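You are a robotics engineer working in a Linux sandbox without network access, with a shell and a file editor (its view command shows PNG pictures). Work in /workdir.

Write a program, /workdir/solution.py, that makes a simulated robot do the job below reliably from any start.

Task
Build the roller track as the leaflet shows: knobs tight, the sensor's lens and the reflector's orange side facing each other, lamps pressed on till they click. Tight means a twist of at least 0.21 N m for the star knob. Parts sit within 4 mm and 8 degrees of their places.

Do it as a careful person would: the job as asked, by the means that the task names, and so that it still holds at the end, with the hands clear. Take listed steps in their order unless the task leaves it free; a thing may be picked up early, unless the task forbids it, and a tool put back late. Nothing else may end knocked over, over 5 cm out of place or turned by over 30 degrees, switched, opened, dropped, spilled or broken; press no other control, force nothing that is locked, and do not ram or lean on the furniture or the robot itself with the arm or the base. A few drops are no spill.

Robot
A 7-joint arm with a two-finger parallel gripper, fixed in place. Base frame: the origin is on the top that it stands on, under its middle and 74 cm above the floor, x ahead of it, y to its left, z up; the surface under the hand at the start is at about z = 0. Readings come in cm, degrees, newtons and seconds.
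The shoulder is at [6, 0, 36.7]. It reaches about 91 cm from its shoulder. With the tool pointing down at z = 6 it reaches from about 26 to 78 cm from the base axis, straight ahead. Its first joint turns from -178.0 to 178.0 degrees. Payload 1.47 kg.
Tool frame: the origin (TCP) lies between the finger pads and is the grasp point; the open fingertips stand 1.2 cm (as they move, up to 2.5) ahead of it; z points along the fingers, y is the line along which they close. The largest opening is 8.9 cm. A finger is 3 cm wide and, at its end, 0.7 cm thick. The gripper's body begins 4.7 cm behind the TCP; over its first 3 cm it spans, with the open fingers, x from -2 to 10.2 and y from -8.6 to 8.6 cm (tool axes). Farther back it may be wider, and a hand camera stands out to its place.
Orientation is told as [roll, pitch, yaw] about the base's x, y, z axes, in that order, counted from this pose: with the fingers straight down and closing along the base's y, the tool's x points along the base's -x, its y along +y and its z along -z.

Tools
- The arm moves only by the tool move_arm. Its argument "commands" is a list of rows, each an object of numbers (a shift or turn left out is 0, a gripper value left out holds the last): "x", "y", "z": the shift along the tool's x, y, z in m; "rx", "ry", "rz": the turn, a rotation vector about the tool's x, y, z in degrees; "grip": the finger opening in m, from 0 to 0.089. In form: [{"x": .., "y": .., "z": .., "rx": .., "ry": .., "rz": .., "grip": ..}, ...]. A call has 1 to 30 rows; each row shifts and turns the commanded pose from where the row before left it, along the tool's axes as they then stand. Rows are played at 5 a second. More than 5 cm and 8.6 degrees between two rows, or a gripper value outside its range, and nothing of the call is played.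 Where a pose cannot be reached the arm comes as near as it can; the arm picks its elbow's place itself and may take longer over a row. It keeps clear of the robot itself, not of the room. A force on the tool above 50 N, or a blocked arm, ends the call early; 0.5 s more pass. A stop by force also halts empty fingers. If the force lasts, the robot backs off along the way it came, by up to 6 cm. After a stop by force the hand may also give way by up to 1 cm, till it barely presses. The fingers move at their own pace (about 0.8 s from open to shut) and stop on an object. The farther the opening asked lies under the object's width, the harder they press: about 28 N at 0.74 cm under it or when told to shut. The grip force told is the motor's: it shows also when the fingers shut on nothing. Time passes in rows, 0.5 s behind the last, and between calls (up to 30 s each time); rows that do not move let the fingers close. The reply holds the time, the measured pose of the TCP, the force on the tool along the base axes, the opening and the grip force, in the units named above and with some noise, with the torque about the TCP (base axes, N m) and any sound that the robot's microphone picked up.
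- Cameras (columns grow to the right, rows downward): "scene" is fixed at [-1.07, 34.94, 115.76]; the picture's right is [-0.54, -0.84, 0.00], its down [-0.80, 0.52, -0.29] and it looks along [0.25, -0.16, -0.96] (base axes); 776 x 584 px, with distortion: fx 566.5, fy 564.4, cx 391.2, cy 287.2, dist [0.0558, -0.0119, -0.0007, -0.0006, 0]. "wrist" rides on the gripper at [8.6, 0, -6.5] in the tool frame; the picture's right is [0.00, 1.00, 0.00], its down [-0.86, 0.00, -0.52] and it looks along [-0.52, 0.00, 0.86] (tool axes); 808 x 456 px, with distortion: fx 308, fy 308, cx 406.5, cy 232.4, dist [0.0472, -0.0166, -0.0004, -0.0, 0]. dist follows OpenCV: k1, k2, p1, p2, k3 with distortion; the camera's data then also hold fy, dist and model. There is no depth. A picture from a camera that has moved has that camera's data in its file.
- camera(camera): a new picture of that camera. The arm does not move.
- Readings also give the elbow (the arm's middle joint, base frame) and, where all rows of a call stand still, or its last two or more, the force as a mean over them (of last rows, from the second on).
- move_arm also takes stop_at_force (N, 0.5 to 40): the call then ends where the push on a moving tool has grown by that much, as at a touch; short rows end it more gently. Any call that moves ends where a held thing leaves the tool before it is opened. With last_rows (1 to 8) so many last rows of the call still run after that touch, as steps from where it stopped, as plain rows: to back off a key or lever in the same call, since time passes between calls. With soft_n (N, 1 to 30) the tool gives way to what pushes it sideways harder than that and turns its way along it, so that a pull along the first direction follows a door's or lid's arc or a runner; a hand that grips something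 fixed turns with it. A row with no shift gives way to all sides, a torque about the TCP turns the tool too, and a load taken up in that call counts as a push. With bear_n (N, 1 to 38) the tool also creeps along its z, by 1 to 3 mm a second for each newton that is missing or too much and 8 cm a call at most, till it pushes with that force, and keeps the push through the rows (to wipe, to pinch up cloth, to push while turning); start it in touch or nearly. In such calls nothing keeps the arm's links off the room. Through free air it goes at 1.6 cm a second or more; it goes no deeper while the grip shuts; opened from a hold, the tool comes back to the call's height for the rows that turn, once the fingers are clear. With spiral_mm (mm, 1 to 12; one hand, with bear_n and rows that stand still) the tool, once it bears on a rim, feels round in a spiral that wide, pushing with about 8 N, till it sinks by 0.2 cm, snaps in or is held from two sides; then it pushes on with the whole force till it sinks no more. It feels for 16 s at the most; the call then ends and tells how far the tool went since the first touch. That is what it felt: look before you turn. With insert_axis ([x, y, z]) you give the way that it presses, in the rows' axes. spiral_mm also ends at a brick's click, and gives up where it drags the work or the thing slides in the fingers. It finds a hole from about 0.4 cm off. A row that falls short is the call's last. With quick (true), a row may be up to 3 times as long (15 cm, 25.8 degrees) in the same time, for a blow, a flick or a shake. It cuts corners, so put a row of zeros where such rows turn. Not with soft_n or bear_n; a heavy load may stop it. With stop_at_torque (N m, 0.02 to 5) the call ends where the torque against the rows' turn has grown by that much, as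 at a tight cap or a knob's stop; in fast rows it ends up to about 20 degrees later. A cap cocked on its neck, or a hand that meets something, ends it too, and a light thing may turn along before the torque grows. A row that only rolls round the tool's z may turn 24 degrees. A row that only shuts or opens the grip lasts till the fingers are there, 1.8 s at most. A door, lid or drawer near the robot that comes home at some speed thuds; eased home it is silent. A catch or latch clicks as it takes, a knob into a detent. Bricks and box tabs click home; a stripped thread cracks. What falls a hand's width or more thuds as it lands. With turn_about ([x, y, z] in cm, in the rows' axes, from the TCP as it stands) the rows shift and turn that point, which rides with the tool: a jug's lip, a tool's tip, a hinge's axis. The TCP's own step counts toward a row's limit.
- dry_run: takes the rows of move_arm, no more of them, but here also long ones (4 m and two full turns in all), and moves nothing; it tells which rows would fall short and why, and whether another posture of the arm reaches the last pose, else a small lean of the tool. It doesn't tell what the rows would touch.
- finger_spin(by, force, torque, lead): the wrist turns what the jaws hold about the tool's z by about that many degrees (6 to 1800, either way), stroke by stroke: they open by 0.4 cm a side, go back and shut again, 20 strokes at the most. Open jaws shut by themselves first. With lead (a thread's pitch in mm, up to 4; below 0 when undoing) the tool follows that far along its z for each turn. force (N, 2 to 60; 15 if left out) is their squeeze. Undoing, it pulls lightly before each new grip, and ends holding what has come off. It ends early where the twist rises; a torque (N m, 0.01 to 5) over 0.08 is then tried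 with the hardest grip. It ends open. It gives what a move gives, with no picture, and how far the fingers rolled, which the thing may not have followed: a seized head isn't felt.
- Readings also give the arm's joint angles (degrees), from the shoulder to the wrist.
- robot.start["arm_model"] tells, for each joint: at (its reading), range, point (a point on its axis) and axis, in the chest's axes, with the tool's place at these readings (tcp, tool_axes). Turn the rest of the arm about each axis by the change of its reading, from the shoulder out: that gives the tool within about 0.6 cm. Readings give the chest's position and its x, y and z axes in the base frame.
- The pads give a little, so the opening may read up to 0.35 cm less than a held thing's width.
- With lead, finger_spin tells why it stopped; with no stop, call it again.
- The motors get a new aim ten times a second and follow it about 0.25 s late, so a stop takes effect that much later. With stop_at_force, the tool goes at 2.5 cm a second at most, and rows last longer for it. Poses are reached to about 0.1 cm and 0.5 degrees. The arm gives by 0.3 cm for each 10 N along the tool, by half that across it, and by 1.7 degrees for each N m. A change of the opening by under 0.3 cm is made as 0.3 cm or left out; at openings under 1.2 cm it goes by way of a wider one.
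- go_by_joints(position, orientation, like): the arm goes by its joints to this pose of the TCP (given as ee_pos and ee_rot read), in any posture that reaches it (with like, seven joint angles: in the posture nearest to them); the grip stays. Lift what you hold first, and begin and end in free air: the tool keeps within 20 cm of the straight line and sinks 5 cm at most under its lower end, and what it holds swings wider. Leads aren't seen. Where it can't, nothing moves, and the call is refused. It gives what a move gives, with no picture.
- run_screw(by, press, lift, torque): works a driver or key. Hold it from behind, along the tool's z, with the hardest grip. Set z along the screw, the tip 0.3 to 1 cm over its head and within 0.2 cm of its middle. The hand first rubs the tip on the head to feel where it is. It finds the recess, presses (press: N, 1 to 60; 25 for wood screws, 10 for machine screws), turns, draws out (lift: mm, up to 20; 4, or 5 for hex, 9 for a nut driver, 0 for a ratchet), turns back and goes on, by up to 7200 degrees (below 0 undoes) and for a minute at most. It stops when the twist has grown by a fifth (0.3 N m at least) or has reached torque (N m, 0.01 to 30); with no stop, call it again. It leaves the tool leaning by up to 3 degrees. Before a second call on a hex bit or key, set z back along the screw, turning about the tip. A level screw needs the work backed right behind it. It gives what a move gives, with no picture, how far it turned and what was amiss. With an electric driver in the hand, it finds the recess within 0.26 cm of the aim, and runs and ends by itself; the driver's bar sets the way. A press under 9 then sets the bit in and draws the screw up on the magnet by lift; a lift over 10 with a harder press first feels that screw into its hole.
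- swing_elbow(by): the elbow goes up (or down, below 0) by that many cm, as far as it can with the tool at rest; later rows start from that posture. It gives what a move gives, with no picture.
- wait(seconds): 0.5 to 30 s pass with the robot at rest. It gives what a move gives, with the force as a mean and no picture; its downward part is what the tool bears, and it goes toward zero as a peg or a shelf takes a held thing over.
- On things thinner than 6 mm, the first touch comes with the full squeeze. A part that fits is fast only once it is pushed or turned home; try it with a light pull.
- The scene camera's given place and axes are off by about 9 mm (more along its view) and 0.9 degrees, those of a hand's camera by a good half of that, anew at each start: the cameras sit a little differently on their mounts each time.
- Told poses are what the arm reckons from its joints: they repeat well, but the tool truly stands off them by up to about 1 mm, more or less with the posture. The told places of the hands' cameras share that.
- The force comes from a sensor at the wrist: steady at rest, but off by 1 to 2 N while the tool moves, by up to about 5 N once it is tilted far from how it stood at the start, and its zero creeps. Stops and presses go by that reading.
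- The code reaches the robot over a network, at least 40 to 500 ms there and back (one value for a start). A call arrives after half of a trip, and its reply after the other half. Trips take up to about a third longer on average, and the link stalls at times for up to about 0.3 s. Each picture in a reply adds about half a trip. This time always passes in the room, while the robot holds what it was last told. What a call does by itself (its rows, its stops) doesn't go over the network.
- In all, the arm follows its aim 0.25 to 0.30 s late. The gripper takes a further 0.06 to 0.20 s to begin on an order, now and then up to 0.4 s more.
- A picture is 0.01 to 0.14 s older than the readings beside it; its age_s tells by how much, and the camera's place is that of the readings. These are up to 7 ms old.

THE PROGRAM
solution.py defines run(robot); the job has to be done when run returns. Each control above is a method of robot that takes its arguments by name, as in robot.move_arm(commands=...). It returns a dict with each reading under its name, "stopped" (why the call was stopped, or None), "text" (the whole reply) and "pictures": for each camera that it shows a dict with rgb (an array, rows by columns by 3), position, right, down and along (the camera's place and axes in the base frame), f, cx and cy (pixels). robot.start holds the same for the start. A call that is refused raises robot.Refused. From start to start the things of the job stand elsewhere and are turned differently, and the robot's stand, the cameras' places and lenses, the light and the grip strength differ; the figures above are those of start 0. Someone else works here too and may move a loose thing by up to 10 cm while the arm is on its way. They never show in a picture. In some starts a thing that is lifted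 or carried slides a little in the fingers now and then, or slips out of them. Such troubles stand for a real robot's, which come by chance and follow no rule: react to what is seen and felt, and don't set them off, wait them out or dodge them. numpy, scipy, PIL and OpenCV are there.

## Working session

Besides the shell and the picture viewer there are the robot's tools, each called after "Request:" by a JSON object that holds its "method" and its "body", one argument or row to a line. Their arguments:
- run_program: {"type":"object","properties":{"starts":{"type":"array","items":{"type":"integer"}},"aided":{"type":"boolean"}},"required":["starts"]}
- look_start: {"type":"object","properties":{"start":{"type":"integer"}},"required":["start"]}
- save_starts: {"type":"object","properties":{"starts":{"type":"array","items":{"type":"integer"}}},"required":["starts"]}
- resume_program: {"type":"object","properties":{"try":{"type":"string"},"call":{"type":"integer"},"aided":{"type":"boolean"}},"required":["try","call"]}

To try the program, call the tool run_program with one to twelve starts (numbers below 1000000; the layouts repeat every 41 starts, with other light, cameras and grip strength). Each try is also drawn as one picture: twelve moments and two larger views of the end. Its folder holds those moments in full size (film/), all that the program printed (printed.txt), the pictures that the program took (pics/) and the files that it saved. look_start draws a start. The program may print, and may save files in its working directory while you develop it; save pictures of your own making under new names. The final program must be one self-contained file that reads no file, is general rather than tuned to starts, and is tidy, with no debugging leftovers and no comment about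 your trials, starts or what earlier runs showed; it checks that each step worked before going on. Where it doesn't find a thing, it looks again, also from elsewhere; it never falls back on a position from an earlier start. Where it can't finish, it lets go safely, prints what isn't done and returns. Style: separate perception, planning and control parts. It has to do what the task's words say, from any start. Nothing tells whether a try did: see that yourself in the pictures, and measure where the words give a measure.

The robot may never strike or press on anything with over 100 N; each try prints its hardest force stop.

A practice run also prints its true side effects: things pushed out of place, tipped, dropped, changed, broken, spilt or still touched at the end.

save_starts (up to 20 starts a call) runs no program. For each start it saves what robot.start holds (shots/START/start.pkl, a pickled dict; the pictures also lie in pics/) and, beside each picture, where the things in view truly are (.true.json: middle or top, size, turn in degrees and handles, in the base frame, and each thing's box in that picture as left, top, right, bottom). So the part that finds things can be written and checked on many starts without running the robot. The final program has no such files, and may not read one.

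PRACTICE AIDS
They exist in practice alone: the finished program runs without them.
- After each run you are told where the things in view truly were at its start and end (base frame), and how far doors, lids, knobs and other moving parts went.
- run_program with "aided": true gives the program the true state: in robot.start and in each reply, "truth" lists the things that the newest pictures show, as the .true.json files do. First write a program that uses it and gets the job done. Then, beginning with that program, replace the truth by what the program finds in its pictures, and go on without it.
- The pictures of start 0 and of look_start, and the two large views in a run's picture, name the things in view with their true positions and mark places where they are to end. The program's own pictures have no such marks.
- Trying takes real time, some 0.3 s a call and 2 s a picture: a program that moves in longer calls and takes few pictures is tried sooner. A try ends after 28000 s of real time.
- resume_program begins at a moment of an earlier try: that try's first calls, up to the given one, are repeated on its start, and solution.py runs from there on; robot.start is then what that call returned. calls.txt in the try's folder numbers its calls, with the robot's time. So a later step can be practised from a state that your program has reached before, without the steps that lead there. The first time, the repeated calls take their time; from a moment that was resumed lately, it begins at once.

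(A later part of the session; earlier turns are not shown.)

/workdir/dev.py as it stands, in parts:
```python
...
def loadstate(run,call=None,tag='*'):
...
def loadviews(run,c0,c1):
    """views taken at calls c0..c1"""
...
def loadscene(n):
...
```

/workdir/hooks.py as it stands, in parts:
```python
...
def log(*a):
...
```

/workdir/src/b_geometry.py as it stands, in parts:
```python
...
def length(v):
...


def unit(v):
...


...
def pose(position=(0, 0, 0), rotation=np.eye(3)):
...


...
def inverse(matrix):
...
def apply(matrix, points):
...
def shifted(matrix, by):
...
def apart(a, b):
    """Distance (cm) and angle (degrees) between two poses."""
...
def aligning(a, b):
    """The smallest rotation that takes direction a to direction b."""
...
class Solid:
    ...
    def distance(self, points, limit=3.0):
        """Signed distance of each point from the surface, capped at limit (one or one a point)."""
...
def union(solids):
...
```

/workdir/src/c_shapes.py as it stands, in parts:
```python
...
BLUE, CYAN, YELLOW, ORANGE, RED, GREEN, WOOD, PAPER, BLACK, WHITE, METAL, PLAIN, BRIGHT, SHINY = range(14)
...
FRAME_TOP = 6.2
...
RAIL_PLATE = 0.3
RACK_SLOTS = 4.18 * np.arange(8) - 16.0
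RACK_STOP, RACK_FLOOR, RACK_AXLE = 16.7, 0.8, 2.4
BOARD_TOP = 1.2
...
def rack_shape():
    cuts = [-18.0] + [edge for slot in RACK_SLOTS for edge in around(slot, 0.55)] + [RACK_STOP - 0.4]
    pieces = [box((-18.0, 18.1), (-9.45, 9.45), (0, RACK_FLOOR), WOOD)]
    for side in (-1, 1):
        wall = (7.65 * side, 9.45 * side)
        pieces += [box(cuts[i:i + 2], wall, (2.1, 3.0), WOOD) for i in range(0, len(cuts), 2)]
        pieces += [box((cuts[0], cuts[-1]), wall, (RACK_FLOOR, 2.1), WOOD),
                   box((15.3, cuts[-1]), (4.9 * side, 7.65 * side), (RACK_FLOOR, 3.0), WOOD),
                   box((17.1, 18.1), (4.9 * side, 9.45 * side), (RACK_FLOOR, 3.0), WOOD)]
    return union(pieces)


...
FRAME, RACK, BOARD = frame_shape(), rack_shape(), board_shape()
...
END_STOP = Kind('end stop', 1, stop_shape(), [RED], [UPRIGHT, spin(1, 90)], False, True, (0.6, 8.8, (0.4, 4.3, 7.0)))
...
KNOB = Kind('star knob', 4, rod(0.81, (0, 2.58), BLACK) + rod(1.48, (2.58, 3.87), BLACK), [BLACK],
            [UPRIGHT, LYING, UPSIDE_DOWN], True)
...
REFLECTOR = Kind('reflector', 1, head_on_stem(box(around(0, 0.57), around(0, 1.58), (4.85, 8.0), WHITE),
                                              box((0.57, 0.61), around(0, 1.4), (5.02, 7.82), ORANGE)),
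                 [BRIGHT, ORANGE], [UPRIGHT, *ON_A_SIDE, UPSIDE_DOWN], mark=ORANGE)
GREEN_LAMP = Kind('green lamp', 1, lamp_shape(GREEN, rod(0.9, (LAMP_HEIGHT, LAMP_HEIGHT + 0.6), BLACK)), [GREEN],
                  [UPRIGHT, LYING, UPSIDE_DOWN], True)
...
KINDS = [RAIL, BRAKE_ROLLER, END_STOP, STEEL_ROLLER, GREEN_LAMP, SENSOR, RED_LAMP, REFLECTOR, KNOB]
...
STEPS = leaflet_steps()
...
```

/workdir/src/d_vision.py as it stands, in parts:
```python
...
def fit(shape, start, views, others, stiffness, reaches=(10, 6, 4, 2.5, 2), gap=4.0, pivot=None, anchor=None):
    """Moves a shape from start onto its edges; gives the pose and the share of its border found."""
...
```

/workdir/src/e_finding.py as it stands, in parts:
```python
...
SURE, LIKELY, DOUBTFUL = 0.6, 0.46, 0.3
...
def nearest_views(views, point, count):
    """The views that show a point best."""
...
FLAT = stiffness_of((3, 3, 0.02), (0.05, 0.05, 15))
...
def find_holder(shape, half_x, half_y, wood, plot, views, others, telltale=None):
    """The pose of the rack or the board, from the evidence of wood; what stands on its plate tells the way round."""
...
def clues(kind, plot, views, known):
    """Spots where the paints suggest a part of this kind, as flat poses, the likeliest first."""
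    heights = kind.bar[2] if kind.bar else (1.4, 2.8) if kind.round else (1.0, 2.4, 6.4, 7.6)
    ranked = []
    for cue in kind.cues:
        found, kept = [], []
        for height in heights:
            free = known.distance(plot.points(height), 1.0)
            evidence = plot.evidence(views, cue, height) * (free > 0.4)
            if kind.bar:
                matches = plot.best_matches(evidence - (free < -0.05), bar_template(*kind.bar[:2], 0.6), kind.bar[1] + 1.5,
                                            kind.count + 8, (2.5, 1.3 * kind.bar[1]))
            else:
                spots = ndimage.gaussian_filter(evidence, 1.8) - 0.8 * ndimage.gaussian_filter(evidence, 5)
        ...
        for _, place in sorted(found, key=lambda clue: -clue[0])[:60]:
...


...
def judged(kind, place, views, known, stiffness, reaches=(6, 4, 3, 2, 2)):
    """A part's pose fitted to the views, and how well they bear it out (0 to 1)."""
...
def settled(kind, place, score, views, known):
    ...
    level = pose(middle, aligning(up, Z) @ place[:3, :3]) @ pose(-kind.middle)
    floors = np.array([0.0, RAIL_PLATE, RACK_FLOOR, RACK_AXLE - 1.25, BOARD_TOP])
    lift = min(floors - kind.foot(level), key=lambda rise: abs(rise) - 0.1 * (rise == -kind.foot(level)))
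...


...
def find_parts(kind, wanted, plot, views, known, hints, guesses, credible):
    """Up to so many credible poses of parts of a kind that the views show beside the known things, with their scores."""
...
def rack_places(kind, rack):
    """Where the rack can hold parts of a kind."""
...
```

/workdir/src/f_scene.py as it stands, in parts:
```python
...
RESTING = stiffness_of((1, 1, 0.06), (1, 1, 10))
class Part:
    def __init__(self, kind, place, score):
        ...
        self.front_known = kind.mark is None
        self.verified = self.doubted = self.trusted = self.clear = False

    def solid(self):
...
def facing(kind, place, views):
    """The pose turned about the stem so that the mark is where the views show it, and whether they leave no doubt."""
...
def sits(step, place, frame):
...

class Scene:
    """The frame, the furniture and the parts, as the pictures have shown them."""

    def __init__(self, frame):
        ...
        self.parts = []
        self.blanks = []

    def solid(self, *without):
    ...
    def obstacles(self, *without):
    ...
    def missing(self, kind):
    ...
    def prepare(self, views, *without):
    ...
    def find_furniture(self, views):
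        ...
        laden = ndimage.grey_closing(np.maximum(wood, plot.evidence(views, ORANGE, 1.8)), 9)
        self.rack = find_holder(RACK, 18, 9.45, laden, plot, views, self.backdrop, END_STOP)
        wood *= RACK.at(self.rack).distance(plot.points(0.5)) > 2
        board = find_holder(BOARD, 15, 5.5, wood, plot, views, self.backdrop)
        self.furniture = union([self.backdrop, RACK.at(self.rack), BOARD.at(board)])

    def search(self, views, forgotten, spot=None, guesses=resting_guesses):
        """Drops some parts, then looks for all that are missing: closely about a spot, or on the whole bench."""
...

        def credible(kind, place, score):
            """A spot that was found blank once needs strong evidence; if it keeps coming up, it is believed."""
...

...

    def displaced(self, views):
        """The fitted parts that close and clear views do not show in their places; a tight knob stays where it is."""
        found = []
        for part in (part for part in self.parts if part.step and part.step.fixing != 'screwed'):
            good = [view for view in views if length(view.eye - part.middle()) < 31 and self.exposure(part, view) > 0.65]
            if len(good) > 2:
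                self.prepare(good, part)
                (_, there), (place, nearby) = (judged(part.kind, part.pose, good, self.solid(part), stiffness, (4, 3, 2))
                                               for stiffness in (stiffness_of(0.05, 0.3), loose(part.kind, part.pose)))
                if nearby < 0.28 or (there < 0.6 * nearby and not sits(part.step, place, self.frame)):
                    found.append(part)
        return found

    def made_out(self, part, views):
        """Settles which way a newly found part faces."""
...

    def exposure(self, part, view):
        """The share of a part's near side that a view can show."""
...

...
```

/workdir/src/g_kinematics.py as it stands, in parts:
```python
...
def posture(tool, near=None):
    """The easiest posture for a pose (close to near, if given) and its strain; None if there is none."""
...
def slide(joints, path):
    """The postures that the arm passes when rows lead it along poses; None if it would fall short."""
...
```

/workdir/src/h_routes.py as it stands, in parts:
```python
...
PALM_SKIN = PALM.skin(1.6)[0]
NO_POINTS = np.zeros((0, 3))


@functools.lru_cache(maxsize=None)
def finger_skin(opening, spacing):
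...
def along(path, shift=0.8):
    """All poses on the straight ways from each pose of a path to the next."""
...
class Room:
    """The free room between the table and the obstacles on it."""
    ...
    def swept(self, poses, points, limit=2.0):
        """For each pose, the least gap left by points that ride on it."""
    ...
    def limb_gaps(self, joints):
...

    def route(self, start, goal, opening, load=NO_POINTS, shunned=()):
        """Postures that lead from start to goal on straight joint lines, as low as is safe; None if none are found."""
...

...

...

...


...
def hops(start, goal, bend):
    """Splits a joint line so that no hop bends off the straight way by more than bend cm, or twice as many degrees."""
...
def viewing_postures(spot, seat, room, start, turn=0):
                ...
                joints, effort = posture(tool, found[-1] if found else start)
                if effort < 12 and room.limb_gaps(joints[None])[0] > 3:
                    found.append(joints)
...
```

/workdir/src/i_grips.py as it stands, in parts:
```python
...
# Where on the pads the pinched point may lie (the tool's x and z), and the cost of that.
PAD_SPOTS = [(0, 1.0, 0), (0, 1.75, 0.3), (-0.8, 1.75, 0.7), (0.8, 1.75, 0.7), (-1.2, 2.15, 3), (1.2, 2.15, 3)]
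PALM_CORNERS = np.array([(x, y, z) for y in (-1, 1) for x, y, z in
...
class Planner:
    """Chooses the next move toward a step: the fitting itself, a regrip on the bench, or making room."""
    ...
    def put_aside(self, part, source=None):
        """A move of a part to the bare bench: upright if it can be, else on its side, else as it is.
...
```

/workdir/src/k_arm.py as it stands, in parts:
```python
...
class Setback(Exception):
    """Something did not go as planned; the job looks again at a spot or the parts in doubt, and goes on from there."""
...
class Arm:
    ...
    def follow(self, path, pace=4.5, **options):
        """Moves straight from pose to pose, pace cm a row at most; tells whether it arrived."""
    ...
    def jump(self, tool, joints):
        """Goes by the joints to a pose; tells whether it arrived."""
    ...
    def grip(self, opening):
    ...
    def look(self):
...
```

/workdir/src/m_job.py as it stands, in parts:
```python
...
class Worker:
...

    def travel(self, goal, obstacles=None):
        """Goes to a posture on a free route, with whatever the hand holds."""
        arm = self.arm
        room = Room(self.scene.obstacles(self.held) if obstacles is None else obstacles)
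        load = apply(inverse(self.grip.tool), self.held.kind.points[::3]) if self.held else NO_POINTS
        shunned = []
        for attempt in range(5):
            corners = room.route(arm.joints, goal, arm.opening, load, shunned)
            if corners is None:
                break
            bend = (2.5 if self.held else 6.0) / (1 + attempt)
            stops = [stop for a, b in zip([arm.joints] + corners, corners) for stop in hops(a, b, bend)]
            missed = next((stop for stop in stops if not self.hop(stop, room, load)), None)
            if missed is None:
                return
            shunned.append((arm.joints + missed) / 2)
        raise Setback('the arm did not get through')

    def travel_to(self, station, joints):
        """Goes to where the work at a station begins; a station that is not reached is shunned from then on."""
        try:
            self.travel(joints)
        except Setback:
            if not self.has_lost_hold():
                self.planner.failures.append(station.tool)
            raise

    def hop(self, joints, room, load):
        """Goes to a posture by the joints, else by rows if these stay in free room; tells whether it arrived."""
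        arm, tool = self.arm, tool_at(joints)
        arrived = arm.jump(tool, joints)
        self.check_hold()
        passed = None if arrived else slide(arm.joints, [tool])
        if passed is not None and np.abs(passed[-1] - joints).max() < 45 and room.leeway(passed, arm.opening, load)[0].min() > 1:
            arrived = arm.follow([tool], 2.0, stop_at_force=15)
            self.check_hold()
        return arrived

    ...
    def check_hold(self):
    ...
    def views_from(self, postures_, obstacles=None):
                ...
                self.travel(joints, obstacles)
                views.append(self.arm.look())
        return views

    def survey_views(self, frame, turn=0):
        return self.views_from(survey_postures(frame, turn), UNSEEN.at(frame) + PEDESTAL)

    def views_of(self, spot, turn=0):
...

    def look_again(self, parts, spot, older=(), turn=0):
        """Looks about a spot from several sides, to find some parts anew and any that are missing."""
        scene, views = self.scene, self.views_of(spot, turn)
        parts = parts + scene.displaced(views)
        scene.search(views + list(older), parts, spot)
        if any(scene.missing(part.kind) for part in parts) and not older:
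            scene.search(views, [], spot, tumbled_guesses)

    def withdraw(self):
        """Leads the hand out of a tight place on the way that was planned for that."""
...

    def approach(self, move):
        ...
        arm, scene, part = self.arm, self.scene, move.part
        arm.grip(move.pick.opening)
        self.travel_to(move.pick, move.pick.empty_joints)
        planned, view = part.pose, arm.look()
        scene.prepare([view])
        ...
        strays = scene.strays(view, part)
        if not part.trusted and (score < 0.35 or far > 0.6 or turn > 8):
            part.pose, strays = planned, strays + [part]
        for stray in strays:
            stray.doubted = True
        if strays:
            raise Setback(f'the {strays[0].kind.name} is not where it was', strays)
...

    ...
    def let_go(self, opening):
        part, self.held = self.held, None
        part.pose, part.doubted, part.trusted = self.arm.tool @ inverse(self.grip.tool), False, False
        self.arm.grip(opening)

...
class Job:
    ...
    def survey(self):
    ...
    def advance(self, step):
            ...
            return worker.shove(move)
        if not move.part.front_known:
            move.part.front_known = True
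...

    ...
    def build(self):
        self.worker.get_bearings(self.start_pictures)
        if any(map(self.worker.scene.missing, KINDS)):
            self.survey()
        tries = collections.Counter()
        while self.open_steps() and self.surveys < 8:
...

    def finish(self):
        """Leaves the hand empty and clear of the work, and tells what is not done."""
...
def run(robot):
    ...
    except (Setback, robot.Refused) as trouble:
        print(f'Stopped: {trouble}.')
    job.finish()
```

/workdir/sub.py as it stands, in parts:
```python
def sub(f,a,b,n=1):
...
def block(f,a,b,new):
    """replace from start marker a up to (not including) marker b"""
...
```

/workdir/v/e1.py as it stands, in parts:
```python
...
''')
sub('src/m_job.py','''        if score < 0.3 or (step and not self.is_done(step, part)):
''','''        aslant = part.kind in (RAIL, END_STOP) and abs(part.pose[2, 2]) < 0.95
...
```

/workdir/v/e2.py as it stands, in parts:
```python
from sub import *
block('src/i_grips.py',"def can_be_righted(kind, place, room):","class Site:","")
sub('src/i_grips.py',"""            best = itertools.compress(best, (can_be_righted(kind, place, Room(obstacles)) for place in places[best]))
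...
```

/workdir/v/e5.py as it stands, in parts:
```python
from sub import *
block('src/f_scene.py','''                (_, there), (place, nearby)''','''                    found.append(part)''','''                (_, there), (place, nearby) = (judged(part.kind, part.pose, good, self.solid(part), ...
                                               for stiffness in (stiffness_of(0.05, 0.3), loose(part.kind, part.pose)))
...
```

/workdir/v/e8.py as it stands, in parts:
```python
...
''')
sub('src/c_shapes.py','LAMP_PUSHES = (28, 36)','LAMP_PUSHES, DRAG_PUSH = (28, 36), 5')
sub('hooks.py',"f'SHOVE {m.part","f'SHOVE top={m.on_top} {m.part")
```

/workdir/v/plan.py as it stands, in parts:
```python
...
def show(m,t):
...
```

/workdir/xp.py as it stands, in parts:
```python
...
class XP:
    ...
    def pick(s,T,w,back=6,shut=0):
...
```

View /workdir/v/a.png

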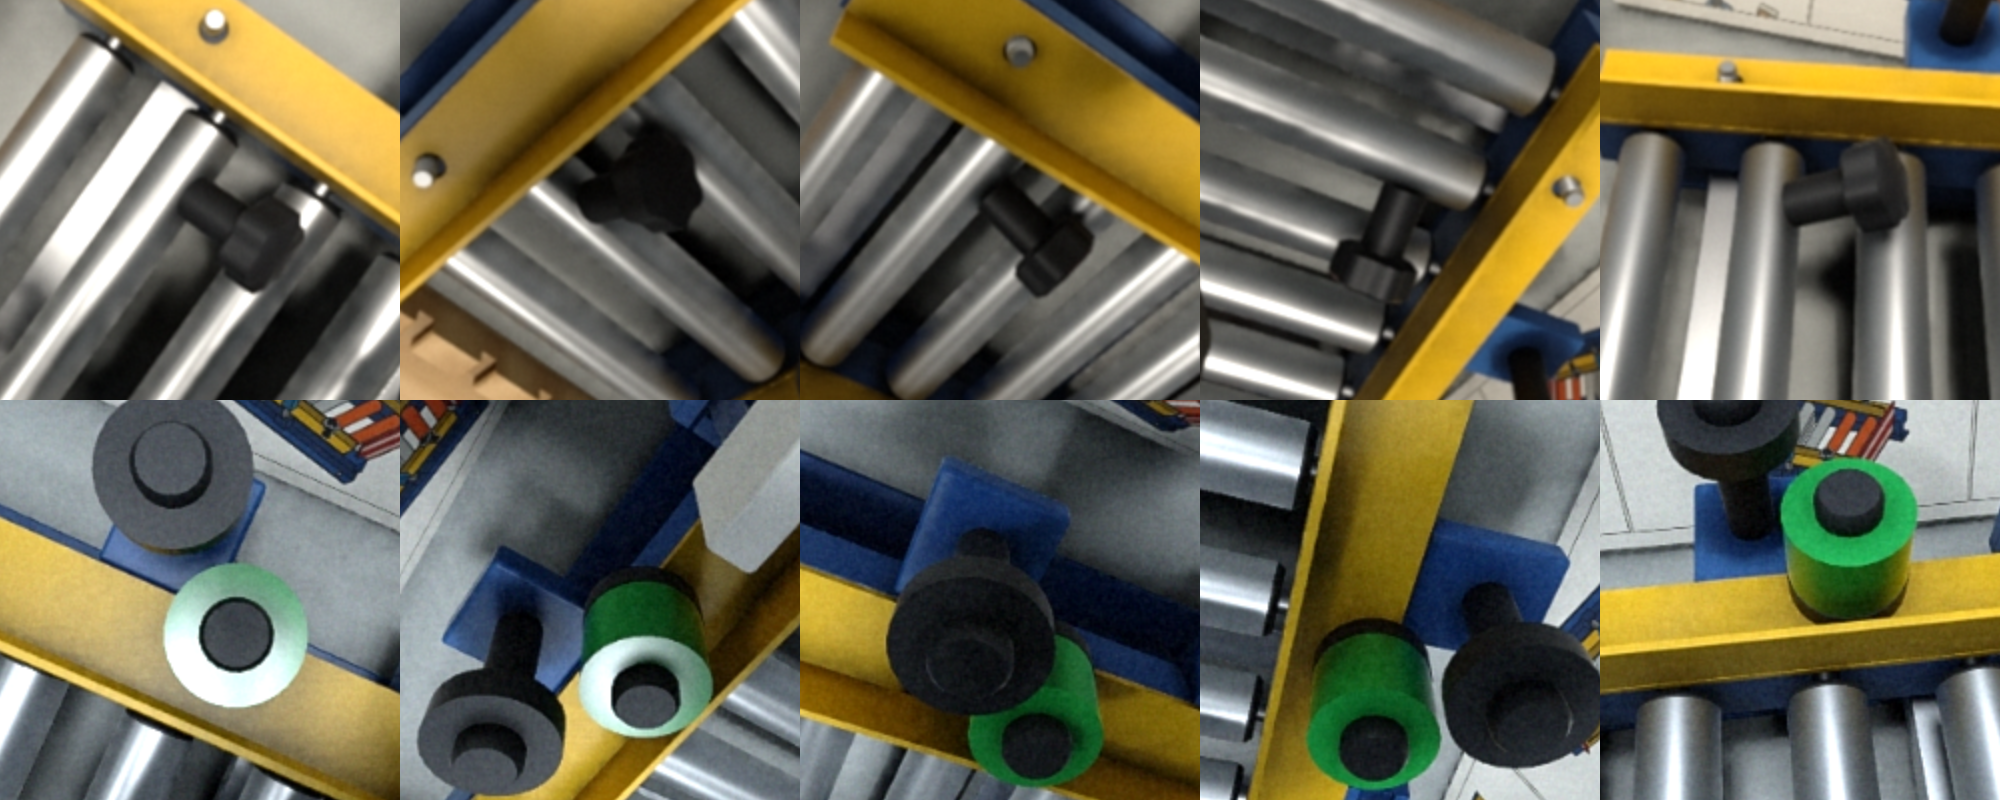

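```bash
cd /workdir && grep -n -B12 -A22 "passed its limit" runs/033_start19/log.txt | cut -c1-220; echo; grep -h "REFUSED" runs/03[123]*/log.txt | awk '{$1="";$2="";print}' | cut -c50-150 | sort | uniq | head -70
```

```text
396-  3202 #1208  look_again ['star knob'] [-11.83  -3.82   1.48]
397-  3244 #1218   search 16 views cpu 12.76 [('star knob', [3.9, -5.4, 1.1], -0.06, 0.34)]  []
398-  3244 #1218  look_again ['star knob'] [ 3.9  -5.41  1.11]
399-  3281 #1234   search 17 views cpu 12.85 [('star knob', [-7.9, 7.0, 1.8], 0.0, 0.36)]  []
400-  3281 #1234  look_again ['star knob'] [-7.87  6.96  1.79]
401-  3318 #1249   search 17 views cpu 12.35 [] MISSING ['star knob']
402-  3318 #1249   search 12 views cpu 9.82 [('star knob', [-11.8, -3.8, 1.5], 0.0, 0.38)]  []
403-  3318 #1249  look_again ['star knob'] [-11.83  -3.82   1.48]
404-  3361 #1261   search 16 views cpu 12.19 [('star knob', [5.9, -5.1, 2.0], -1.0, 0.41)]  []
405-  3361 #1261  look_again ['star knob'] [ 5.87 -5.15  1.96]
406-  3397 #1276    REFUSED go_by_joints it found no way there; nothing moved [ 46.  25.  20. 162.  85. -66.   6.] [ 82.  43.   9. 167.  94. -57.  36.] [29.  8. 13.]
407-  3403 #1277    REFUSED go_by_joints it found no way there; nothing moved [124.  46. -22. 165. 110. -30.  24.] [105.  58. -27. 167.  92. -38.  32.] [37. -1. 19.]
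408:  3406 #1278       go_by_joints {} [-3.05 -8.12  9.38] w 8.61 F [3.5, 5.7, 10.0] the force on the tool passed its limit at 66 N (the readings are from after the stop); the [] [] 
409-  3409 #1280    REFUSED go_by_joints it found no way there; nothing moved [ 85.  31.  -4. 166. 106. -53.  26.] [ 82.  43.   9. 167.  94. -57.  36.] [29.  8. 13.]
410-  3419 #1284    REFUSED go_by_joints it found no way there; nothing moved [ 80.  54. -20. 157. 108. -52.  33.] [ 82.  43.   9. 167.  94. -57.  36.] [29.  8. 13.]
411-  3427 #1285   search 16 views cpu 13.57 [] MISSING ['star knob']
412-  3427 #1285   search 12 views cpu 10.34 [('star knob', [-11.8, -3.8, 1.5], 0.0, 0.38)]  []
413-  3427 #1285  look_again ['star knob'] [-11.83  -3.82   1.48]
414-  3455 #1286   search 12 views cpu 10.75 [('star knob', [-11.8, -3.9, 1.3], 0.07, 0.42)]  []
415-  3455 #1286   search 12 views cpu 0.54 []  []
416-  3455 #1286 ADVANCE star knob 4
417-  3455 #1286  planned False cpu 20.02
418-  3455 #1286 SURVEY
419-  3486 #1287 Traceback (most recent call last):
420-  File "solution.py", line 2586, in run
421-    try: _run(Proxy(robot))
422-         ~~~~^^^^^^^^^^^^^^
423-  File "solution.py", line 2512, in run
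424-    job.build()
425-    ~~~~~~~~~^^
426-  File "solution.py", line 2489, in build
427-    self.attempt(self.advance, step)
428-    ~~~~~~~~~~~~^^^^^^^^^^^^^^^^^^^^
429-  File "solution.py", line 2474, in attempt
430-    return action(*arguments)

hing moved [ -6. -20. 26. 160. 137. -16. -114.] [ -21. -20. 49. 167. 137. 5. -114.] [35. 4. 16.]
hing moved [ -7. 8. 11. 160. 104. -36. -55.] [ -21. -20. 49. 167. 137. 5. -114.] [35. 4. 16.]
hing moved [ 10. 27. 29. 161. 83. -71. 4.] [ 35. 46. 17. 166. 83. -71. 34.] [32. -3. 13.]
hing moved [ 10. 35. -14. 157. 84. -50. 15.] [ 46. 48. -22. 166. 96. -31. 34.] [ 22. -22. 13.]
hing moved [ 13. 47. 47. 171. 73. -86. 16.] [ 5. 13. 48. 169. 103. -41. -47.] [28. -0. 14.]
hing moved [ 2. -17. 24. 158. 109. 12. -92.] [ 22. -22. 45. 171. 143. 5. -118.] [25. 19. 15.]
hing moved [ 25. 23. 32. 163. 77. -60. 0.] [ 26. 38. 39. 172. 76. -75. 20.] [31. 7. 14.]
hing moved [ 28. 32. -0. 159. 87. -58. 14.] [ 43. 42. 9. 168. 97. -55. 36.] [27. -9. 14.]
hing moved [ 3. -9. 36. 160. -25. 0. 43.] [-38. -19. 69. 172. -57. -29. 48.] [30. 25. 17.]
hing moved [ 3. 13. 54. 163. 48. -22. -35.] [ 38. 39. 43. 172. 76. -77. 18.] [28. 14. 15.]
hing moved [ 36. 23. 38. 173. 63. -57. 2.] [ 38. 39. 43. 172. 76. -77. 18.] [28. 14. 15.]
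hing moved [ 37. -13. 17. 169. 122. -11. -80.] [ -3. -20. 48. 168. 134. 5. -110.] [33. 12. 16.]
hing moved [ 38. -24. 8. 166. 115. -1. -98.] [ 22. -22. 45. 171. 143. 5. -118.] [25. 19. 15.]
hing moved [ 45. 25. 20. 162. 85. -66. 6.] [ 95. 43. -1. 167. 96. -48. 36.] [29. 8. 13.]
hing moved [ 45. 34. -1. 169. 107. -47. 26.] [ 41. 43. 2. 167. 100. -48. 36.] [ 24. -13. 13.]
hing moved [ 46. -20. 1. 165. 134. -15. -107.] [ -3. -20. 48. 168. 134. 5. -110.] [33. 12. 16.]
hing moved [ 46. 25. 20. 162. 85. -66. 6.] [ 82. 43. 9. 167. 94. -57. 36.] [29. 8. 13.]
hing moved [ 47. 36. -14. 160. 84. -49. 18.] [ 64. 45. -10. 166. 93. -43. 36.] [31. -9. 13.]
hing moved [ 50. 20. 23. 163. 78. -56. 0.] [ 39. 38. 42. 172. 76. -76. 18.] [28. 14. 15.]
hing moved [ 64. 30. -61. 159. 67. 0. -37.] [ 72. 48. -22. 165. 105. -29. 28.] [ 28. -14. 13.]
hing moved [ 70. 23. -10. 165. 80. -35. 13.] [ 83. 42. -4. 167. 96. -46. 34.] [31. 1. 14.]
hing moved [ 74. 17. -23. 162. 35. -9. -9.] [ 95. 43. -1. 167. 96. -48. 36.] [29. 8. 13.]
hing moved [ 80. 54. -20. 157. 108. -52. 33.] [ 82. 43. 9. 167. 94. -57. 36.] [29. 8. 13.]
hing moved [ 85. 31. -4. 166. 106. -53. 26.] [ 82. 43. 9. 167. 94. -57. 36.] [29. 8. 13.]
hing moved [ 86. -11. -52. 158. 52. -4. -37.] [ 83. 42. -4. 167. 96. -46. 34.] [31. 1. 14.]
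hing moved [-116. -96. -27. 96. -14. 44. 34.] [-118. -94. 13. 117. -69. 57. 30.] [ 9. 10. 93.]
hing moved [-140. -46. -0. 80. 11. 50. 58.] [-171. -72. -18. 94. -3. 34. 24.] [ 8. 20. 103.]
hing moved [-140. -46. 0. 80. 11. 51. 58.] [-171. -72. -17. 94. -3. 34. 24.] [ 8. 20. 103.]
hing moved [-140. -76. -41. 113. -37. 62. 43.] [-116. -95. -28. 96. -12. 44. 32.] [-11. 36. 88.]
hing moved [-142. -76. -41. 114. -36. 62. 43.] [-117. -95. -28. 96. -12. 44. 32.] [-10. 36. 88.]
hing moved [-15. -19. 40. 166. -84. -22. 71.] [-38. -19. 69. 172. -57. -29. 48.] [30. 25. 17.]
hing moved [-169. -49. -54. 94. 56. 71. -5.] [-106. -110. -10. 96. -9. 55. 40.] [ 4. 37. 85.]
hing moved [-169. -54. -56. 131. -54. 77. 50.] [-143. -74. -42. 113. -33. 60. 41.] [-25. 29. 68.]
hing moved [-170. -54. -56. 131. -54. 76. 50.] [-143. -74. -42. 114. -33. 60. 41.] [-25. 29. 68.]
hing moved [-170. -54. -56. 132. -55. 77. 50.] [-144. -75. -42. 114. -33. 60. 41.] [-24. 29. 68.]
hing moved [-171. -43. -55. 94. 61. 72. -13.] [-101. -107. -13. 95. -14. 52. 31.] [-4. 36. 87.]
hing moved [-23. -11. 18. 162. 64. 15. -62.] [ -53. -19. 55. 166. 131. 6. -108.] [35. -9. 16.]
hing moved [-25. 3. 14. 170. 70. -9. 2.] [-97. -19. 61. 170. 41. 26. -12.] [ 23. -19. 12.]
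hing moved [-26. -10. 62. 165. 23. 21. -77.] [ 15. -21. 47. 169. 135. 5. -110.] [28. 18. 16.]
hing moved [-29. -24. 1. 155. 102. -2. -79.] [ -50. -24. 39. 172. 130. 2. -104.] [ 28. -16. 17.]
hing moved [-32. 1. 34. 157. 115. -38. -72.] [ -21. -20. 49. 167. 137. 5. -114.] [35. 4. 16.]
hing moved [-36. -9. 45. 166. -21. -14. 16.] [-33. -11. 55. 172. -40. -22. 32.] [36. 20. 17.]
hing moved [-42. -19. 16. 164. 79. 9. -40.] [ -50. -24. 39. 172. 130. 2. -104.] [ 28. -16. 17.]
hing moved [-49. -11. 29. 161. 63. 16. -50.] [ -65. -21. 55. 167. 125. 6. -100.] [ 32. -16. 17.]
hing moved [-52. -8. 42. 159. -20. -8. 15.] [-33. -11. 55. 172. -40. -22. 32.] [36. 20. 17.]
hing moved [-52. 15. 9. 167. -47. -23. -31.] [-99. 52. 25. 172. -41. -51. -59.] [ 34. -13. 9.]
hing moved [-70. -35. 25. 168. 20. 45. 1.] [-97. -19. 61. 170. 41. 26. -12.] [ 23. -19. 12.]
hing moved [-78. -77. -2. 70. -26. 38. -6.] [-83. -43. 9. 61. -16. 41. -17.] [ 13. -3. 116.]
hing moved [-80. -7. 46. 161. 21. 23. 41.] [ -50. -24. 39. 172. 130. 2. -104.] [ 28. -16. 17.]
hing moved [-94. 27. 106. 160. -12. 23. 23.] [-100. 32. 100. 169. -33. 18. 33.] [32. 14. 15.]
hing moved [124. 46. -22. 165. 110. -30. 24.] [105. 58. -27. 167. 92. -38. 32.] [37. -1. 19.]
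```

```bash
cd /workdir && cat > v/t5.py <<'EOF'
import glob,re,collections
rows=[]
for f in sorted(glob.glob('/workdir/runs/0[23]*/log.txt')):
    L=open(f).read().split('\n')
    for i,l in enumerate(L):
        m=re.search(r'MOVE star knob at (.*) -> (.*) lean (\d+),(\d+) cost ([\d.]+),',l)
        if m:
            out='ok';w=''
            for k in L[i+1:]:
                if 'grasped w' in k: w=k.split()[-1]
                if 'FAULT' in k: out='fault';break
                if 'SETBACK' in k: out=k.split('SETBACK')[1][:45];break
                if 'ADVANCE' in k: break
            rows.append((int(m[3])+int(m[4]),int(m[3]),float(m[5]),out,w,f.split('/')[3]))
c=collections.defaultdict(list)
for r in rows:
    if 'did not get through' in r[3]: continue
    c[(r[1],r[0]-r[1],r[2])].append(r[4] if r[3]=='ok' else f'[{r[3]} {r[4]} {r[5]}]')
for k in sorted(c): print(k,len(c[k]),' '.join(c[k])[:330])
EOF
./py v/t5.py
```

```text
(0, 0, 0.3) 86 3.04 3.04 3.0 3.0 2.96 [ the fingers did not close on the star knob [  027_start0] 3.0 3.0 3.0 3.0 3.01 3.01 3.01 3.04 3.04 2.96 2.96 2.96 2.92 2.92 2.92 3.0 3.02 3.02 2.92 3.02 2.92 2.91 [ the fingers did not close on the star knob [  031_start28] 3.01 2.9 3.04 3.01 2.9 3.0 2.93 2.93 [ the star knob slipped out of the fingers [
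(0, 0, 2.2) 3 1.67 1.67 1.69
(0, 0, 3.0) 1 2.93
(2, 10, 0.3) 1 2.91
(10, 0, 0.3) 5 2.97 2.97 3.01 3.0 [ the fingers did not close on the star knob [  032_start22]
(10, 0, 0.7) 2 2.91 2.96
(10, 0, 2.2) 2 1.65 1.65
(10, 0, 4.5) 1 1.67
(10, 0, 4.7) 1 3.89
(10, 10, 0.3) 1 2.99
(10, 10, 0.7) 1 3.0
(14, 10, 2.2) 1 1.68
(18, 60, 0.7) 1 2.92
(19, 60, 3.0) 1 3.04
(20, 0, 0.3) 2 [ the reflector is not where it was [('reflect  031_start1] 3.0
(20, 0, 2.2) 3 1.67 1.56 1.55
(20, 0, 4.5) 1 1.56
(30, 0, 2.2) 1 [ the fingers did not get to the star knob [('  033_start26]
(30, 60, 0.3) 1 2.91
(30, 60, 0.7) 11 3.04 3.04 3.04 2.92 2.91 3.04 3.04 [ the fingers did not close on the star knob [  033_start19] [ the fingers did not close on the star knob [  033_start21] 3.04 3.04
(30, 60, 2.2) 1 1.55
(31, 60, 0.7) 5 3.04 3.0 2.96 3.0 2.97
(31, 60, 3.0) 2 [ the fingers did not close on the star knob [  031_start4] 3.0
(35, 60, 3.0) 1 2.99
(36, 40, 0.7) 1 2.92
(36, 60, 3.0) 1 3.01
(40, 0, 4.5) 2 1.65 1.68
(40, 50, 0.7) 19 2.92 2.9 2.97 2.92 3.02 2.9 2.9 2.93 2.93 2.91 2.91 2.91 2.92 [ the star knob slipped out of the fingers [] 3.04 033_start16] 3.03 2.92 2.92 3.05 3.04
(40, 50, 3.0) 1 2.93
(41, 50, 0.7) 1 2.97
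(41, 50, 3.0) 1 3.0
(44, 50, 3.0) 1 3.0
(50, 40, 0.7) 29 3.04 [ the star knob slipped out of the fingers [] 3.04 020_start8] 2.97 2.91 2.91 2.92 2.92 2.92 2.92 2.91 2.9 3.04 [ the star knob slipped out of the fingers [] 2.93 031_start6] 2.93 3.04 3.04 3.04 2.92 2.92 3.04 2.91 2.91 2.91 2.92 3.04 3.05 2.91 3.04 2.92
(51, 40, 3.0) 3 3.0 2.95 3.04
(60, 30, 0.7) 1 3.04
```

```bash
cd /workdir && cat > v/e3.py <<'EOF'
from sub import *
# viewing postures
sub('src/h_routes.py',"if effort < 12 and room.limb_gaps(joints[None])[0] > 3:","if effort < 7 and joints[3] < 160 and room.limb_gaps(joints[None])[0] > 3:")
# travel with escape
block('src/m_job.py',"    def travel(self, goal, obstacles=None):","    def travel_to(self",'''    def travel(self, goal, obstacles=None):
        """Goes to a posture with whatever the hand holds; if there is no way from here, by the open room above."""
        room = Room(self.scene.obstacles(self.held) if obstacles is None else obstacles)
        load = apply(inverse(self.grip.tool), self.held.kind.points[::3]) if self.held else NO_POINTS
        if not self.take_route(goal, room, load):
            self.unwind(room, load)
            if not self.take_route(goal, room, load):
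                raise Setback('the arm did not get through')

    def take_route(self, goal, room, load):
        """Goes to a posture on a free route, and on another if the arm will not follow; tells whether it arrived."""
        arm, shunned = self.arm, []
        for attempt in range(4):
            corners = room.route(arm.joints, goal, arm.opening, load, shunned)
            if corners is None:
                break
            bend = (2.5 if self.held else 6.0) / (1 + attempt)
            stops = [stop for a, b in zip([arm.joints] + corners, corners) for stop in hops(a, b, bend)]
            missed = next((stop for stop in stops if not self.hop(stop, room, load)), None)
            if missed is None:
                return True
            shunned.append((arm.joints + missed) / 2)
        return False

    def unwind(self, room, load):
        """Frees the arm of a cramped posture: by rows up and out into the open, then into an easy posture there."""
        arm = self.arm
        for tool in room.way_into_the_open(arm.aim, arm.opening, load):
            arm.follow([tool], 2.0, stop_at_force=12)
            self.check_hold()
        joints = posture(arm.tool)[0]
        if joints is not None and arm.tool[2, 3] > OPEN_HEIGHT - 5:
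            arm.jump(arm.tool, joints)
            self.check_hold()

''')
sub('src/m_job.py',"""        passed = None if arrived else slide(arm.joints, [tool])
""","""        passed = None if arrived or (apart(arm.tool, tool)[1] > 25 and not self.held) else slide(arm.joints, [tool])
""")
sub('src/h_routes.py',"""    def route(self, start, goal""","""    def way_into_the_open(self, tool, opening, load):
        \"\"\"Poses that lead the hand up and out to where it has room on all sides, pointing down; none if it is shut in.\"\"\"
        out, points = unit(tool[:3, 3] * (1, 1, 0)), np.r_[finger_skin(round(opening, 1), 1.2), PALM_SKIN, load]
        free = pose(45 * out + OPEN_HEIGHT * Z, aligning(tool[:3, 2], -Z) @ tool[:3, :3])
        least = min(self.swept([tool], points)[0] - 0.2, 1.0)
        ways = ([shifted(tool, by + max(24 - tool[2, 3], 2) * Z), free] for by in (0, -6 * out, 6 * out, -12 * out))
        return next((way for way in ways if self.swept(along([tool] + way), points).min() > least), [])

    def route(self, start, goal""")
sub('src/h_routes.py',"NO_POINTS = np.zeros((0, 3))\n","NO_POINTS = np.zeros((0, 3))\nOPEN_HEIGHT = 34.0\n")
sub('src/m_job.py',"""                views.append(self.arm.look())
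        return views
""","""                views.append(self.arm.look())
        if 2 * len(views) <= len(postures_):
            raise Setback('the camera did not get to where it can see')
        return views
""")
sub('src/m_job.py',"""        if any(map(self.worker.scene.missing, KINDS)):
            self.survey()
""","""        if any(map(self.worker.scene.missing, KINDS)):
            self.attempt(self.survey)
""")
sub('src/m_job.py',"""        print(f'Stopped: {trouble}.')
    job.finish()""","""        print(f'Stopped: {trouble}.')
    finally:
        job.finish()""")
sub('src/f_scene.py',"""        self.rack = find_holder(RACK, 18, 9.45, laden, plot, views, self.backdrop, END_STOP)
""","""        rack = find_holder(RACK, 18, 9.45, laden, plot, views, self.backdrop, END_STOP)
        self.rack = rack if self.rack is None or apart(rack, self.rack)[0] > 3 else self.rack
""")
# doubts by place, known parts are confirmed more easily, fronts are inherited
sub('src/f_scene.py',"self.verified = self.doubted = self.trusted = self.clear = False","self.verified = self.trusted = self.clear = False")
sub('src/f_scene.py',"        self.blanks = []\n","        self.blanks, self.doubts = [], []\n")
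block('src/f_scene.py',"        def credible(kind, place, score):","    def displaced(self, views):",'''        def former(kind, place):
            middle = apply(place, kind.middle)
            return [old for old in forgotten if old.kind is kind and length(old.middle() - middle) < 0.6]

        def credible(kind, place, score):
            """A spot that was found blank once needs strong evidence; if it keeps coming up, it is believed."""
            blanks = recorded(self.blanks, kind, place, 3)
            if blanks > 1 or any(old.verified for old in former(kind, place)):
                return score > DOUBTFUL
            return score > (SURE if blanks else DOUBTFUL if spot is None else LIKELY)

        for kind in filter(self.missing, KINDS):
            hints = [part.pose for part in forgotten if part.kind is kind] + rack_places(kind, self.rack)
            hints += [self.frame @ step.place for step in STEPS if step.kind is kind]
            for place, score in find_parts(kind, self.missing(kind), plot, views, self.solid(), hints, guesses, credible):
                part = Part(kind, place, score)
                if not part.front_known:
                    self.make_out(part, views, next((old.pose for old in former(kind, place) if old.front_known), None))
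                close = spot is not None and length(part.middle() - spot) < 15
                part.verified = close or (part.score > SURE and part.front_known)
                part.trusted = recorded(self.doubts, kind, part.pose, 0.4) > 0
                self.parts.append(part)

''')
block('src/f_scene.py',"    def made_out(self, part, views):","    def exposure(",'''    def make_out(self, part, views, former_pose):
        """Settles which way a newly found part faces: as the views show, else as it did before."""
        place, sure = facing(part.kind, part.pose, views)
        part.front_known = sure or former_pose is not None
        part.pose, part.score = judged(part.kind, former_pose if part.front_known and not sure else place,
                                       nearest_views(views, part.middle(), 5), self.solid(part), RESTING, (3, 2, 2))

''')
sub('src/f_scene.py',"""class Scene:
    \"\"\"The frame, the furniture and the parts, as the pictures have shown them.\"\"\"
""","""def recorded(records, kind, place, reach):
    \"\"\"How many of some records, each a kind and a spot, are about a part with this pose.\"\"\"
    return sum(other is kind and length(spot - apply(place, kind.middle)) < reach for other, spot in records)


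class Scene:
    \"\"\"The frame, the furniture and the parts, as the pictures have shown them.

    Blanks record where a closer look found nothing. Doubts record where one view did not bear a part out;
    a part that is then found there again is trusted.
    \"\"\"
""")
sub('src/f_scene.py',"""        for part in (part for part in self.parts if part.step and part.step.fixing != 'screwed'):
            good = [view for view in views if length(view.eye - part.middle()) < 31 and self.exposure(part, view) > 0.65]
            if len(good) > 2:
                self.prepare(good, part)
""","""        for part in (part for part in self.parts if part.step and part.step.fixing != 'screwed'):
            good = [view for view in views if length(view.eye - part.middle()) < 31 and self.exposure(part, view) > 0.65]
            if len(good) > 2:
                self.prepare(good, part)
                front, sure = facing(part.kind, part.pose, good) if part.kind.mark else (part.pose, False)
                part.pose = front if sure else part.pose
""")
sub('src/f_scene.py',"""                if nearby < 0.28 or (there < 0.6 * nearby and not sits(part.step, place, self.frame)):
""","""                moved = there < 0.6 * nearby and not sits(part.step, place, self.frame)
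                if nearby < 0.28 or moved or not sits(part.step, part.pose, self.frame):
""")
block('src/m_job.py',"    def look_again(self, parts, spot","    def withdraw(self):",'''    def look_again(self, parts, spot, older=(), turn=0):
        """Looks about a spot from several sides, to find some parts anew and any that were knocked out of the track."""
        scene, views = self.scene, self.views_of(spot, turn)
        if older:
            scene.search(views + older, parts, spot)
        elif scene.find_anew(parts, views, spot):
            scene.find_anew(scene.displaced(views), views, spot)

''')
sub('src/f_scene.py',"""    def displaced(self, views):""","""    def find_anew(self, parts, views, spot):
        \"\"\"Looks for some parts about a spot, at rest or else tumbled anyhow; tells whether they were found.\"\"\"
        if parts:
            self.search(views, parts, spot)
        if any(self.missing(part.kind) for part in parts):
            self.search(views, [], spot, tumbled_guesses)
        return not any(self.missing(part.kind) for part in parts)

    def displaced(self, views):""")
sub('src/m_job.py',"""        if not part.trusted and (score < 0.35 or far > 0.6 or turn > 8):
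            part.pose, strays = planned, strays + [part]
        for stray in strays:
            stray.doubted = True
""","""        faint, moved = score < 0.35, far > 0.6 or turn > 8
        if (faint and moved) or ((faint or moved) and not part.trusted):
            part.pose = planned
            strays += [] if part.trusted else [part]
        scene.doubts += [(stray.kind, stray.middle()) for stray in strays]
""")
sub('src/m_job.py',"part.pose, part.doubted, part.trusted = self.arm.tool @ inverse(self.grip.tool), False, False","part.pose, part.trusted = self.arm.tool @ inverse(self.grip.tool), False")
sub('src/m_job.py',"""            arm.grip(move.pick.opening)
            raise Setback(f'the fingers did not close""","""            arm.grip(move.pick.opening)
            part.verified = False
            raise Setback(f'the fingers did not close""")
sub('src/m_job.py',"        if not move.part.front_known:","        if move.step and not move.part.front_known:")
# clues on top of the track
sub('src/e_finding.py',"(1.4, 2.8) if kind.round else (1.0, 2.4, 6.4, 7.6)","(1.4, 2.8, 7.5, 8.8) if kind.round else (1.0, 2.4, 6.4, 7.6)")
sub('src/e_finding.py',"""            free = known.distance(plot.points(height), 1.0)
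            evidence = plot.evidence(views, cue, height) * (free > 0.4)
""","""            free = known.distance(plot.points(height), 3.0)
            borne = height < 3 or kind.bar or not kind.round or free < 3
            evidence = plot.evidence(views, cue, height) * (free > 0.4) * np.where(borne, 1, 0)
""")
sub('src/e_finding.py',"RACK_AXLE - 1.25, BOARD_TOP])","RACK_AXLE - 1.25, BOARD_TOP, RACK_TOP, FRAME_TOP + RAIL_PLATE])")
sub('src/c_shapes.py',"RACK_STOP, RACK_FLOOR, RACK_AXLE = 16.7, 0.8, 2.4","RACK_STOP, RACK_FLOOR, RACK_AXLE, RACK_TOP = 16.7, 0.8, 2.4, 3.0")
sub('src/c_shapes.py',"(2.1, 3.0), WOOD","(2.1, RACK_TOP), WOOD")
sub('src/c_shapes.py',"(RACK_FLOOR, 3.0)","(RACK_FLOOR, RACK_TOP)",2)
# deeper knob grips
sub('src/i_grips.py',"PAD_SPOTS = [(0, 1.0, 0), (0, 1.75, 0.3), (-0.8, 1.75, 0.7), (0.8, 1.75, 0.7), (-1.2, 2.15, 3), (1.2, 2.15, 3)]",
"PAD_SPOTS = [(0, 1.0, 0), (0, 1.75, 0.3), (-0.8, 1.4, 0.5), (0.8, 1.4, 0.5), (-0.8, 1.75, 1.5), (0.8, 1.75, 1.5),\n             (-1.2, 2.15, 3.5), (1.2, 2.15, 3.5)]")
EOF
./py v/e3.py && cat > v/t6.py <<'EOF'
from dev import *
def go(run,c0,c1,kind,spot,drop=True):
    d,sc=loadstate(run,c1,'look');vs=loadviews(run,c0,c1)
    old=[p for p in sc.parts if p.kind is kind and p.step is None and length(p.middle()-apply(sc.frame,spot))<2]
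    for p in old:p.verified=True
    t=time.time();ok=sc.find_anew(old or [Part(kind,pose(apply(sc.frame,spot)+20*Z),0)],vs,apply(sc.frame,spot))
    p=sc.parts[-1];print(run,len(vs),ok,p.kind.name,p.middle(),p.pose[:3,2],round(p.score,2),p.front_known,round(time.time()-t),[q.step.name for q in sc.displaced(vs)])
    st=next(s for s in STEPS if s.kind is kind)
    t=time.time();m=Planner(sc).put_aside(p)
    import plan;print('   ',m and plan.show(m,time.time()-t) if 0 else m and (m.grip.cost,m.pick.cost,m.drop.cost,m.grip.width))
sys.path.insert(0,'/workdir/v')
go('033_start19',372,386,KNOB,(5,13.2,2))
go('033_start21',615,629,GREEN_LAMP,(10.7,3,2))
go('033_start23',671,684,REFLECTOR,(-5.9,-32.35,1.6))
go('033_start16',279,293,END_STOP,(0,-8.75,2))
EOF
./py v/t6.py
cat > v/t7.py <<'EOF'
from dev import *
import dev
for n in (0,3,5,8,12,19):
    F,vs=survey(n);sc=loadscene(n);out=[]
    for top in (2.6,2.7,2.8,2.9,3.0,3.1):
        dev.RACK_TOP=top;R=dev.rack_shape();v=nearest_views(vs,sc.rack[:3,3],4)
        others=union([p.solid() for p in sc.parts]+[sc.backdrop])
        P,s=fit(R,sc.rack,v,others,FLAT,(4,3,2,2),3.0);s=fit(R[1:],P,v,others,FLAT/0.01,(2,),3.0)[1];out.append(round(s,3))
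    print(n,out)
EOF
./py v/t7.py
```

```text
033_start19 5 True star knob [37.15 19.69  7.22] [-0.01 -0.86  0.51] 0.66 True 15 []
    (np.float64(3.5), np.float64(3.434731079949191), np.float64(1.9277586222443817), 3.0)
033_start21 5 True green lamp [43.27 16.98  8.54] [-0.  0.  1.] 0.55 True 4 []
    (np.float64(0.0), np.float64(1.297604117472953), np.float64(0.0013799018035597676), 3.7)
033_start23 6 True reflector [ 26.6  -28.31   1.55] [-0.  1.  0.] 0.62 True 8 []
    (np.float64(0.8), np.float64(0.1908237310155798), np.float64(0.06885252384486526), np.float64(1.18))
0 [np.float64(0.466), np.float64(0.521), np.float64(0.564), np.float64(0.606), np.float64(0.608), np.float64(0.588)]
3 [np.float64(0.623), np.float64(0.64), np.float64(0.661), np.float64(0.675), np.float64(0.668), np.float64(0.646)]
5 [np.float64(0.512), np.float64(0.513), np.float64(0.419), np.float64(0.488), np.float64(0.501), np.float64(0.439)]
8 [np.float64(0.412), np.float64(0.448), np.float64(0.493), np.float64(0.529), np.float64(0.51), np.float64(0.475)]
12 [np.float64(0.485), np.float64(0.486), np.float64(0.454), np.float64(0.51), np.float64(0.521), np.float64(0.496)]
19 [np.float64(0.427), np.float64(0.461), np.float64(0.503), np.float64(0.509), np.float64(0.512), np.float64(0.473)]Traceback (most recent call last):
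  File "/workdir/v/t6.py", line 15, in <module>
    go('033_start16',279,293,END_STOP,(0,-8.75,2))
    ~~^^^^^^^^^^^^^^^^^^^^^^^^^^^^^^^^^^^^^^^^^^^^
  File "/workdir/v/t6.py", line 6, in go
    t=time.time();ok=sc.find_anew(old or [Part(kind,pose(apply(sc.frame,spot)+20*Z),0)],vs,apply(sc.frame,spot))
                     ~~~~~~~~~~~~^^^^^^^^^^^^^^^^^^^^^^^^^^^^^^^^^^^^^^^^^^^^^^^^^^^^^^^^^^^^^^^^^^^^^^^^^^^^^^^
  File "/workdir/src/f_scene.py", line 135, in find_anew
    self.search(views, parts, spot)
    ~~~~~~~~~~~^^^^^^^^^^^^^^^^^^^^
  File "/workdir/src/f_scene.py", line 123, in search
    for place, score in find_parts(kind, self.missing(kind), plot, views, self.solid(), hints, guesses, credible):
                        ~~~~~~~~~~^^^^^^^^^^^^^^^^^^^^^^^^^^^^^^^^^^^^^^^^^^^^^^^^^^^^^^^^^^^^^^^^^^^^^^^^^^^^^^^
  File "/workdir/src/e_finding.py", line 310, in find_parts
    for place, score in attempts():
                        ~~~~~~~~^^
  File "/workdir/src/e_finding.py", line 304, in attempts
    for rank, clue in enumerate(clues(kind, plot, views, known)[:2 * wanted + 40]):
                                ~~~~~^^^^^^^^^^^^^^^^^^^^^^^^^^
  File "/workdir/src/e_finding.py", line 141, in clues
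    evidence = plot.evidence(views, cue, height) * (free > 0.4) * np.where(borne, 1, 0)
                                                                  ~~~~~~~~^^^^^^^^^^^^^
ValueError: setting an array element with a sequence. The requested array has an inhomogeneous shape after 1 dimensions. The detected shape was (3,) + inhomogeneous part.
```

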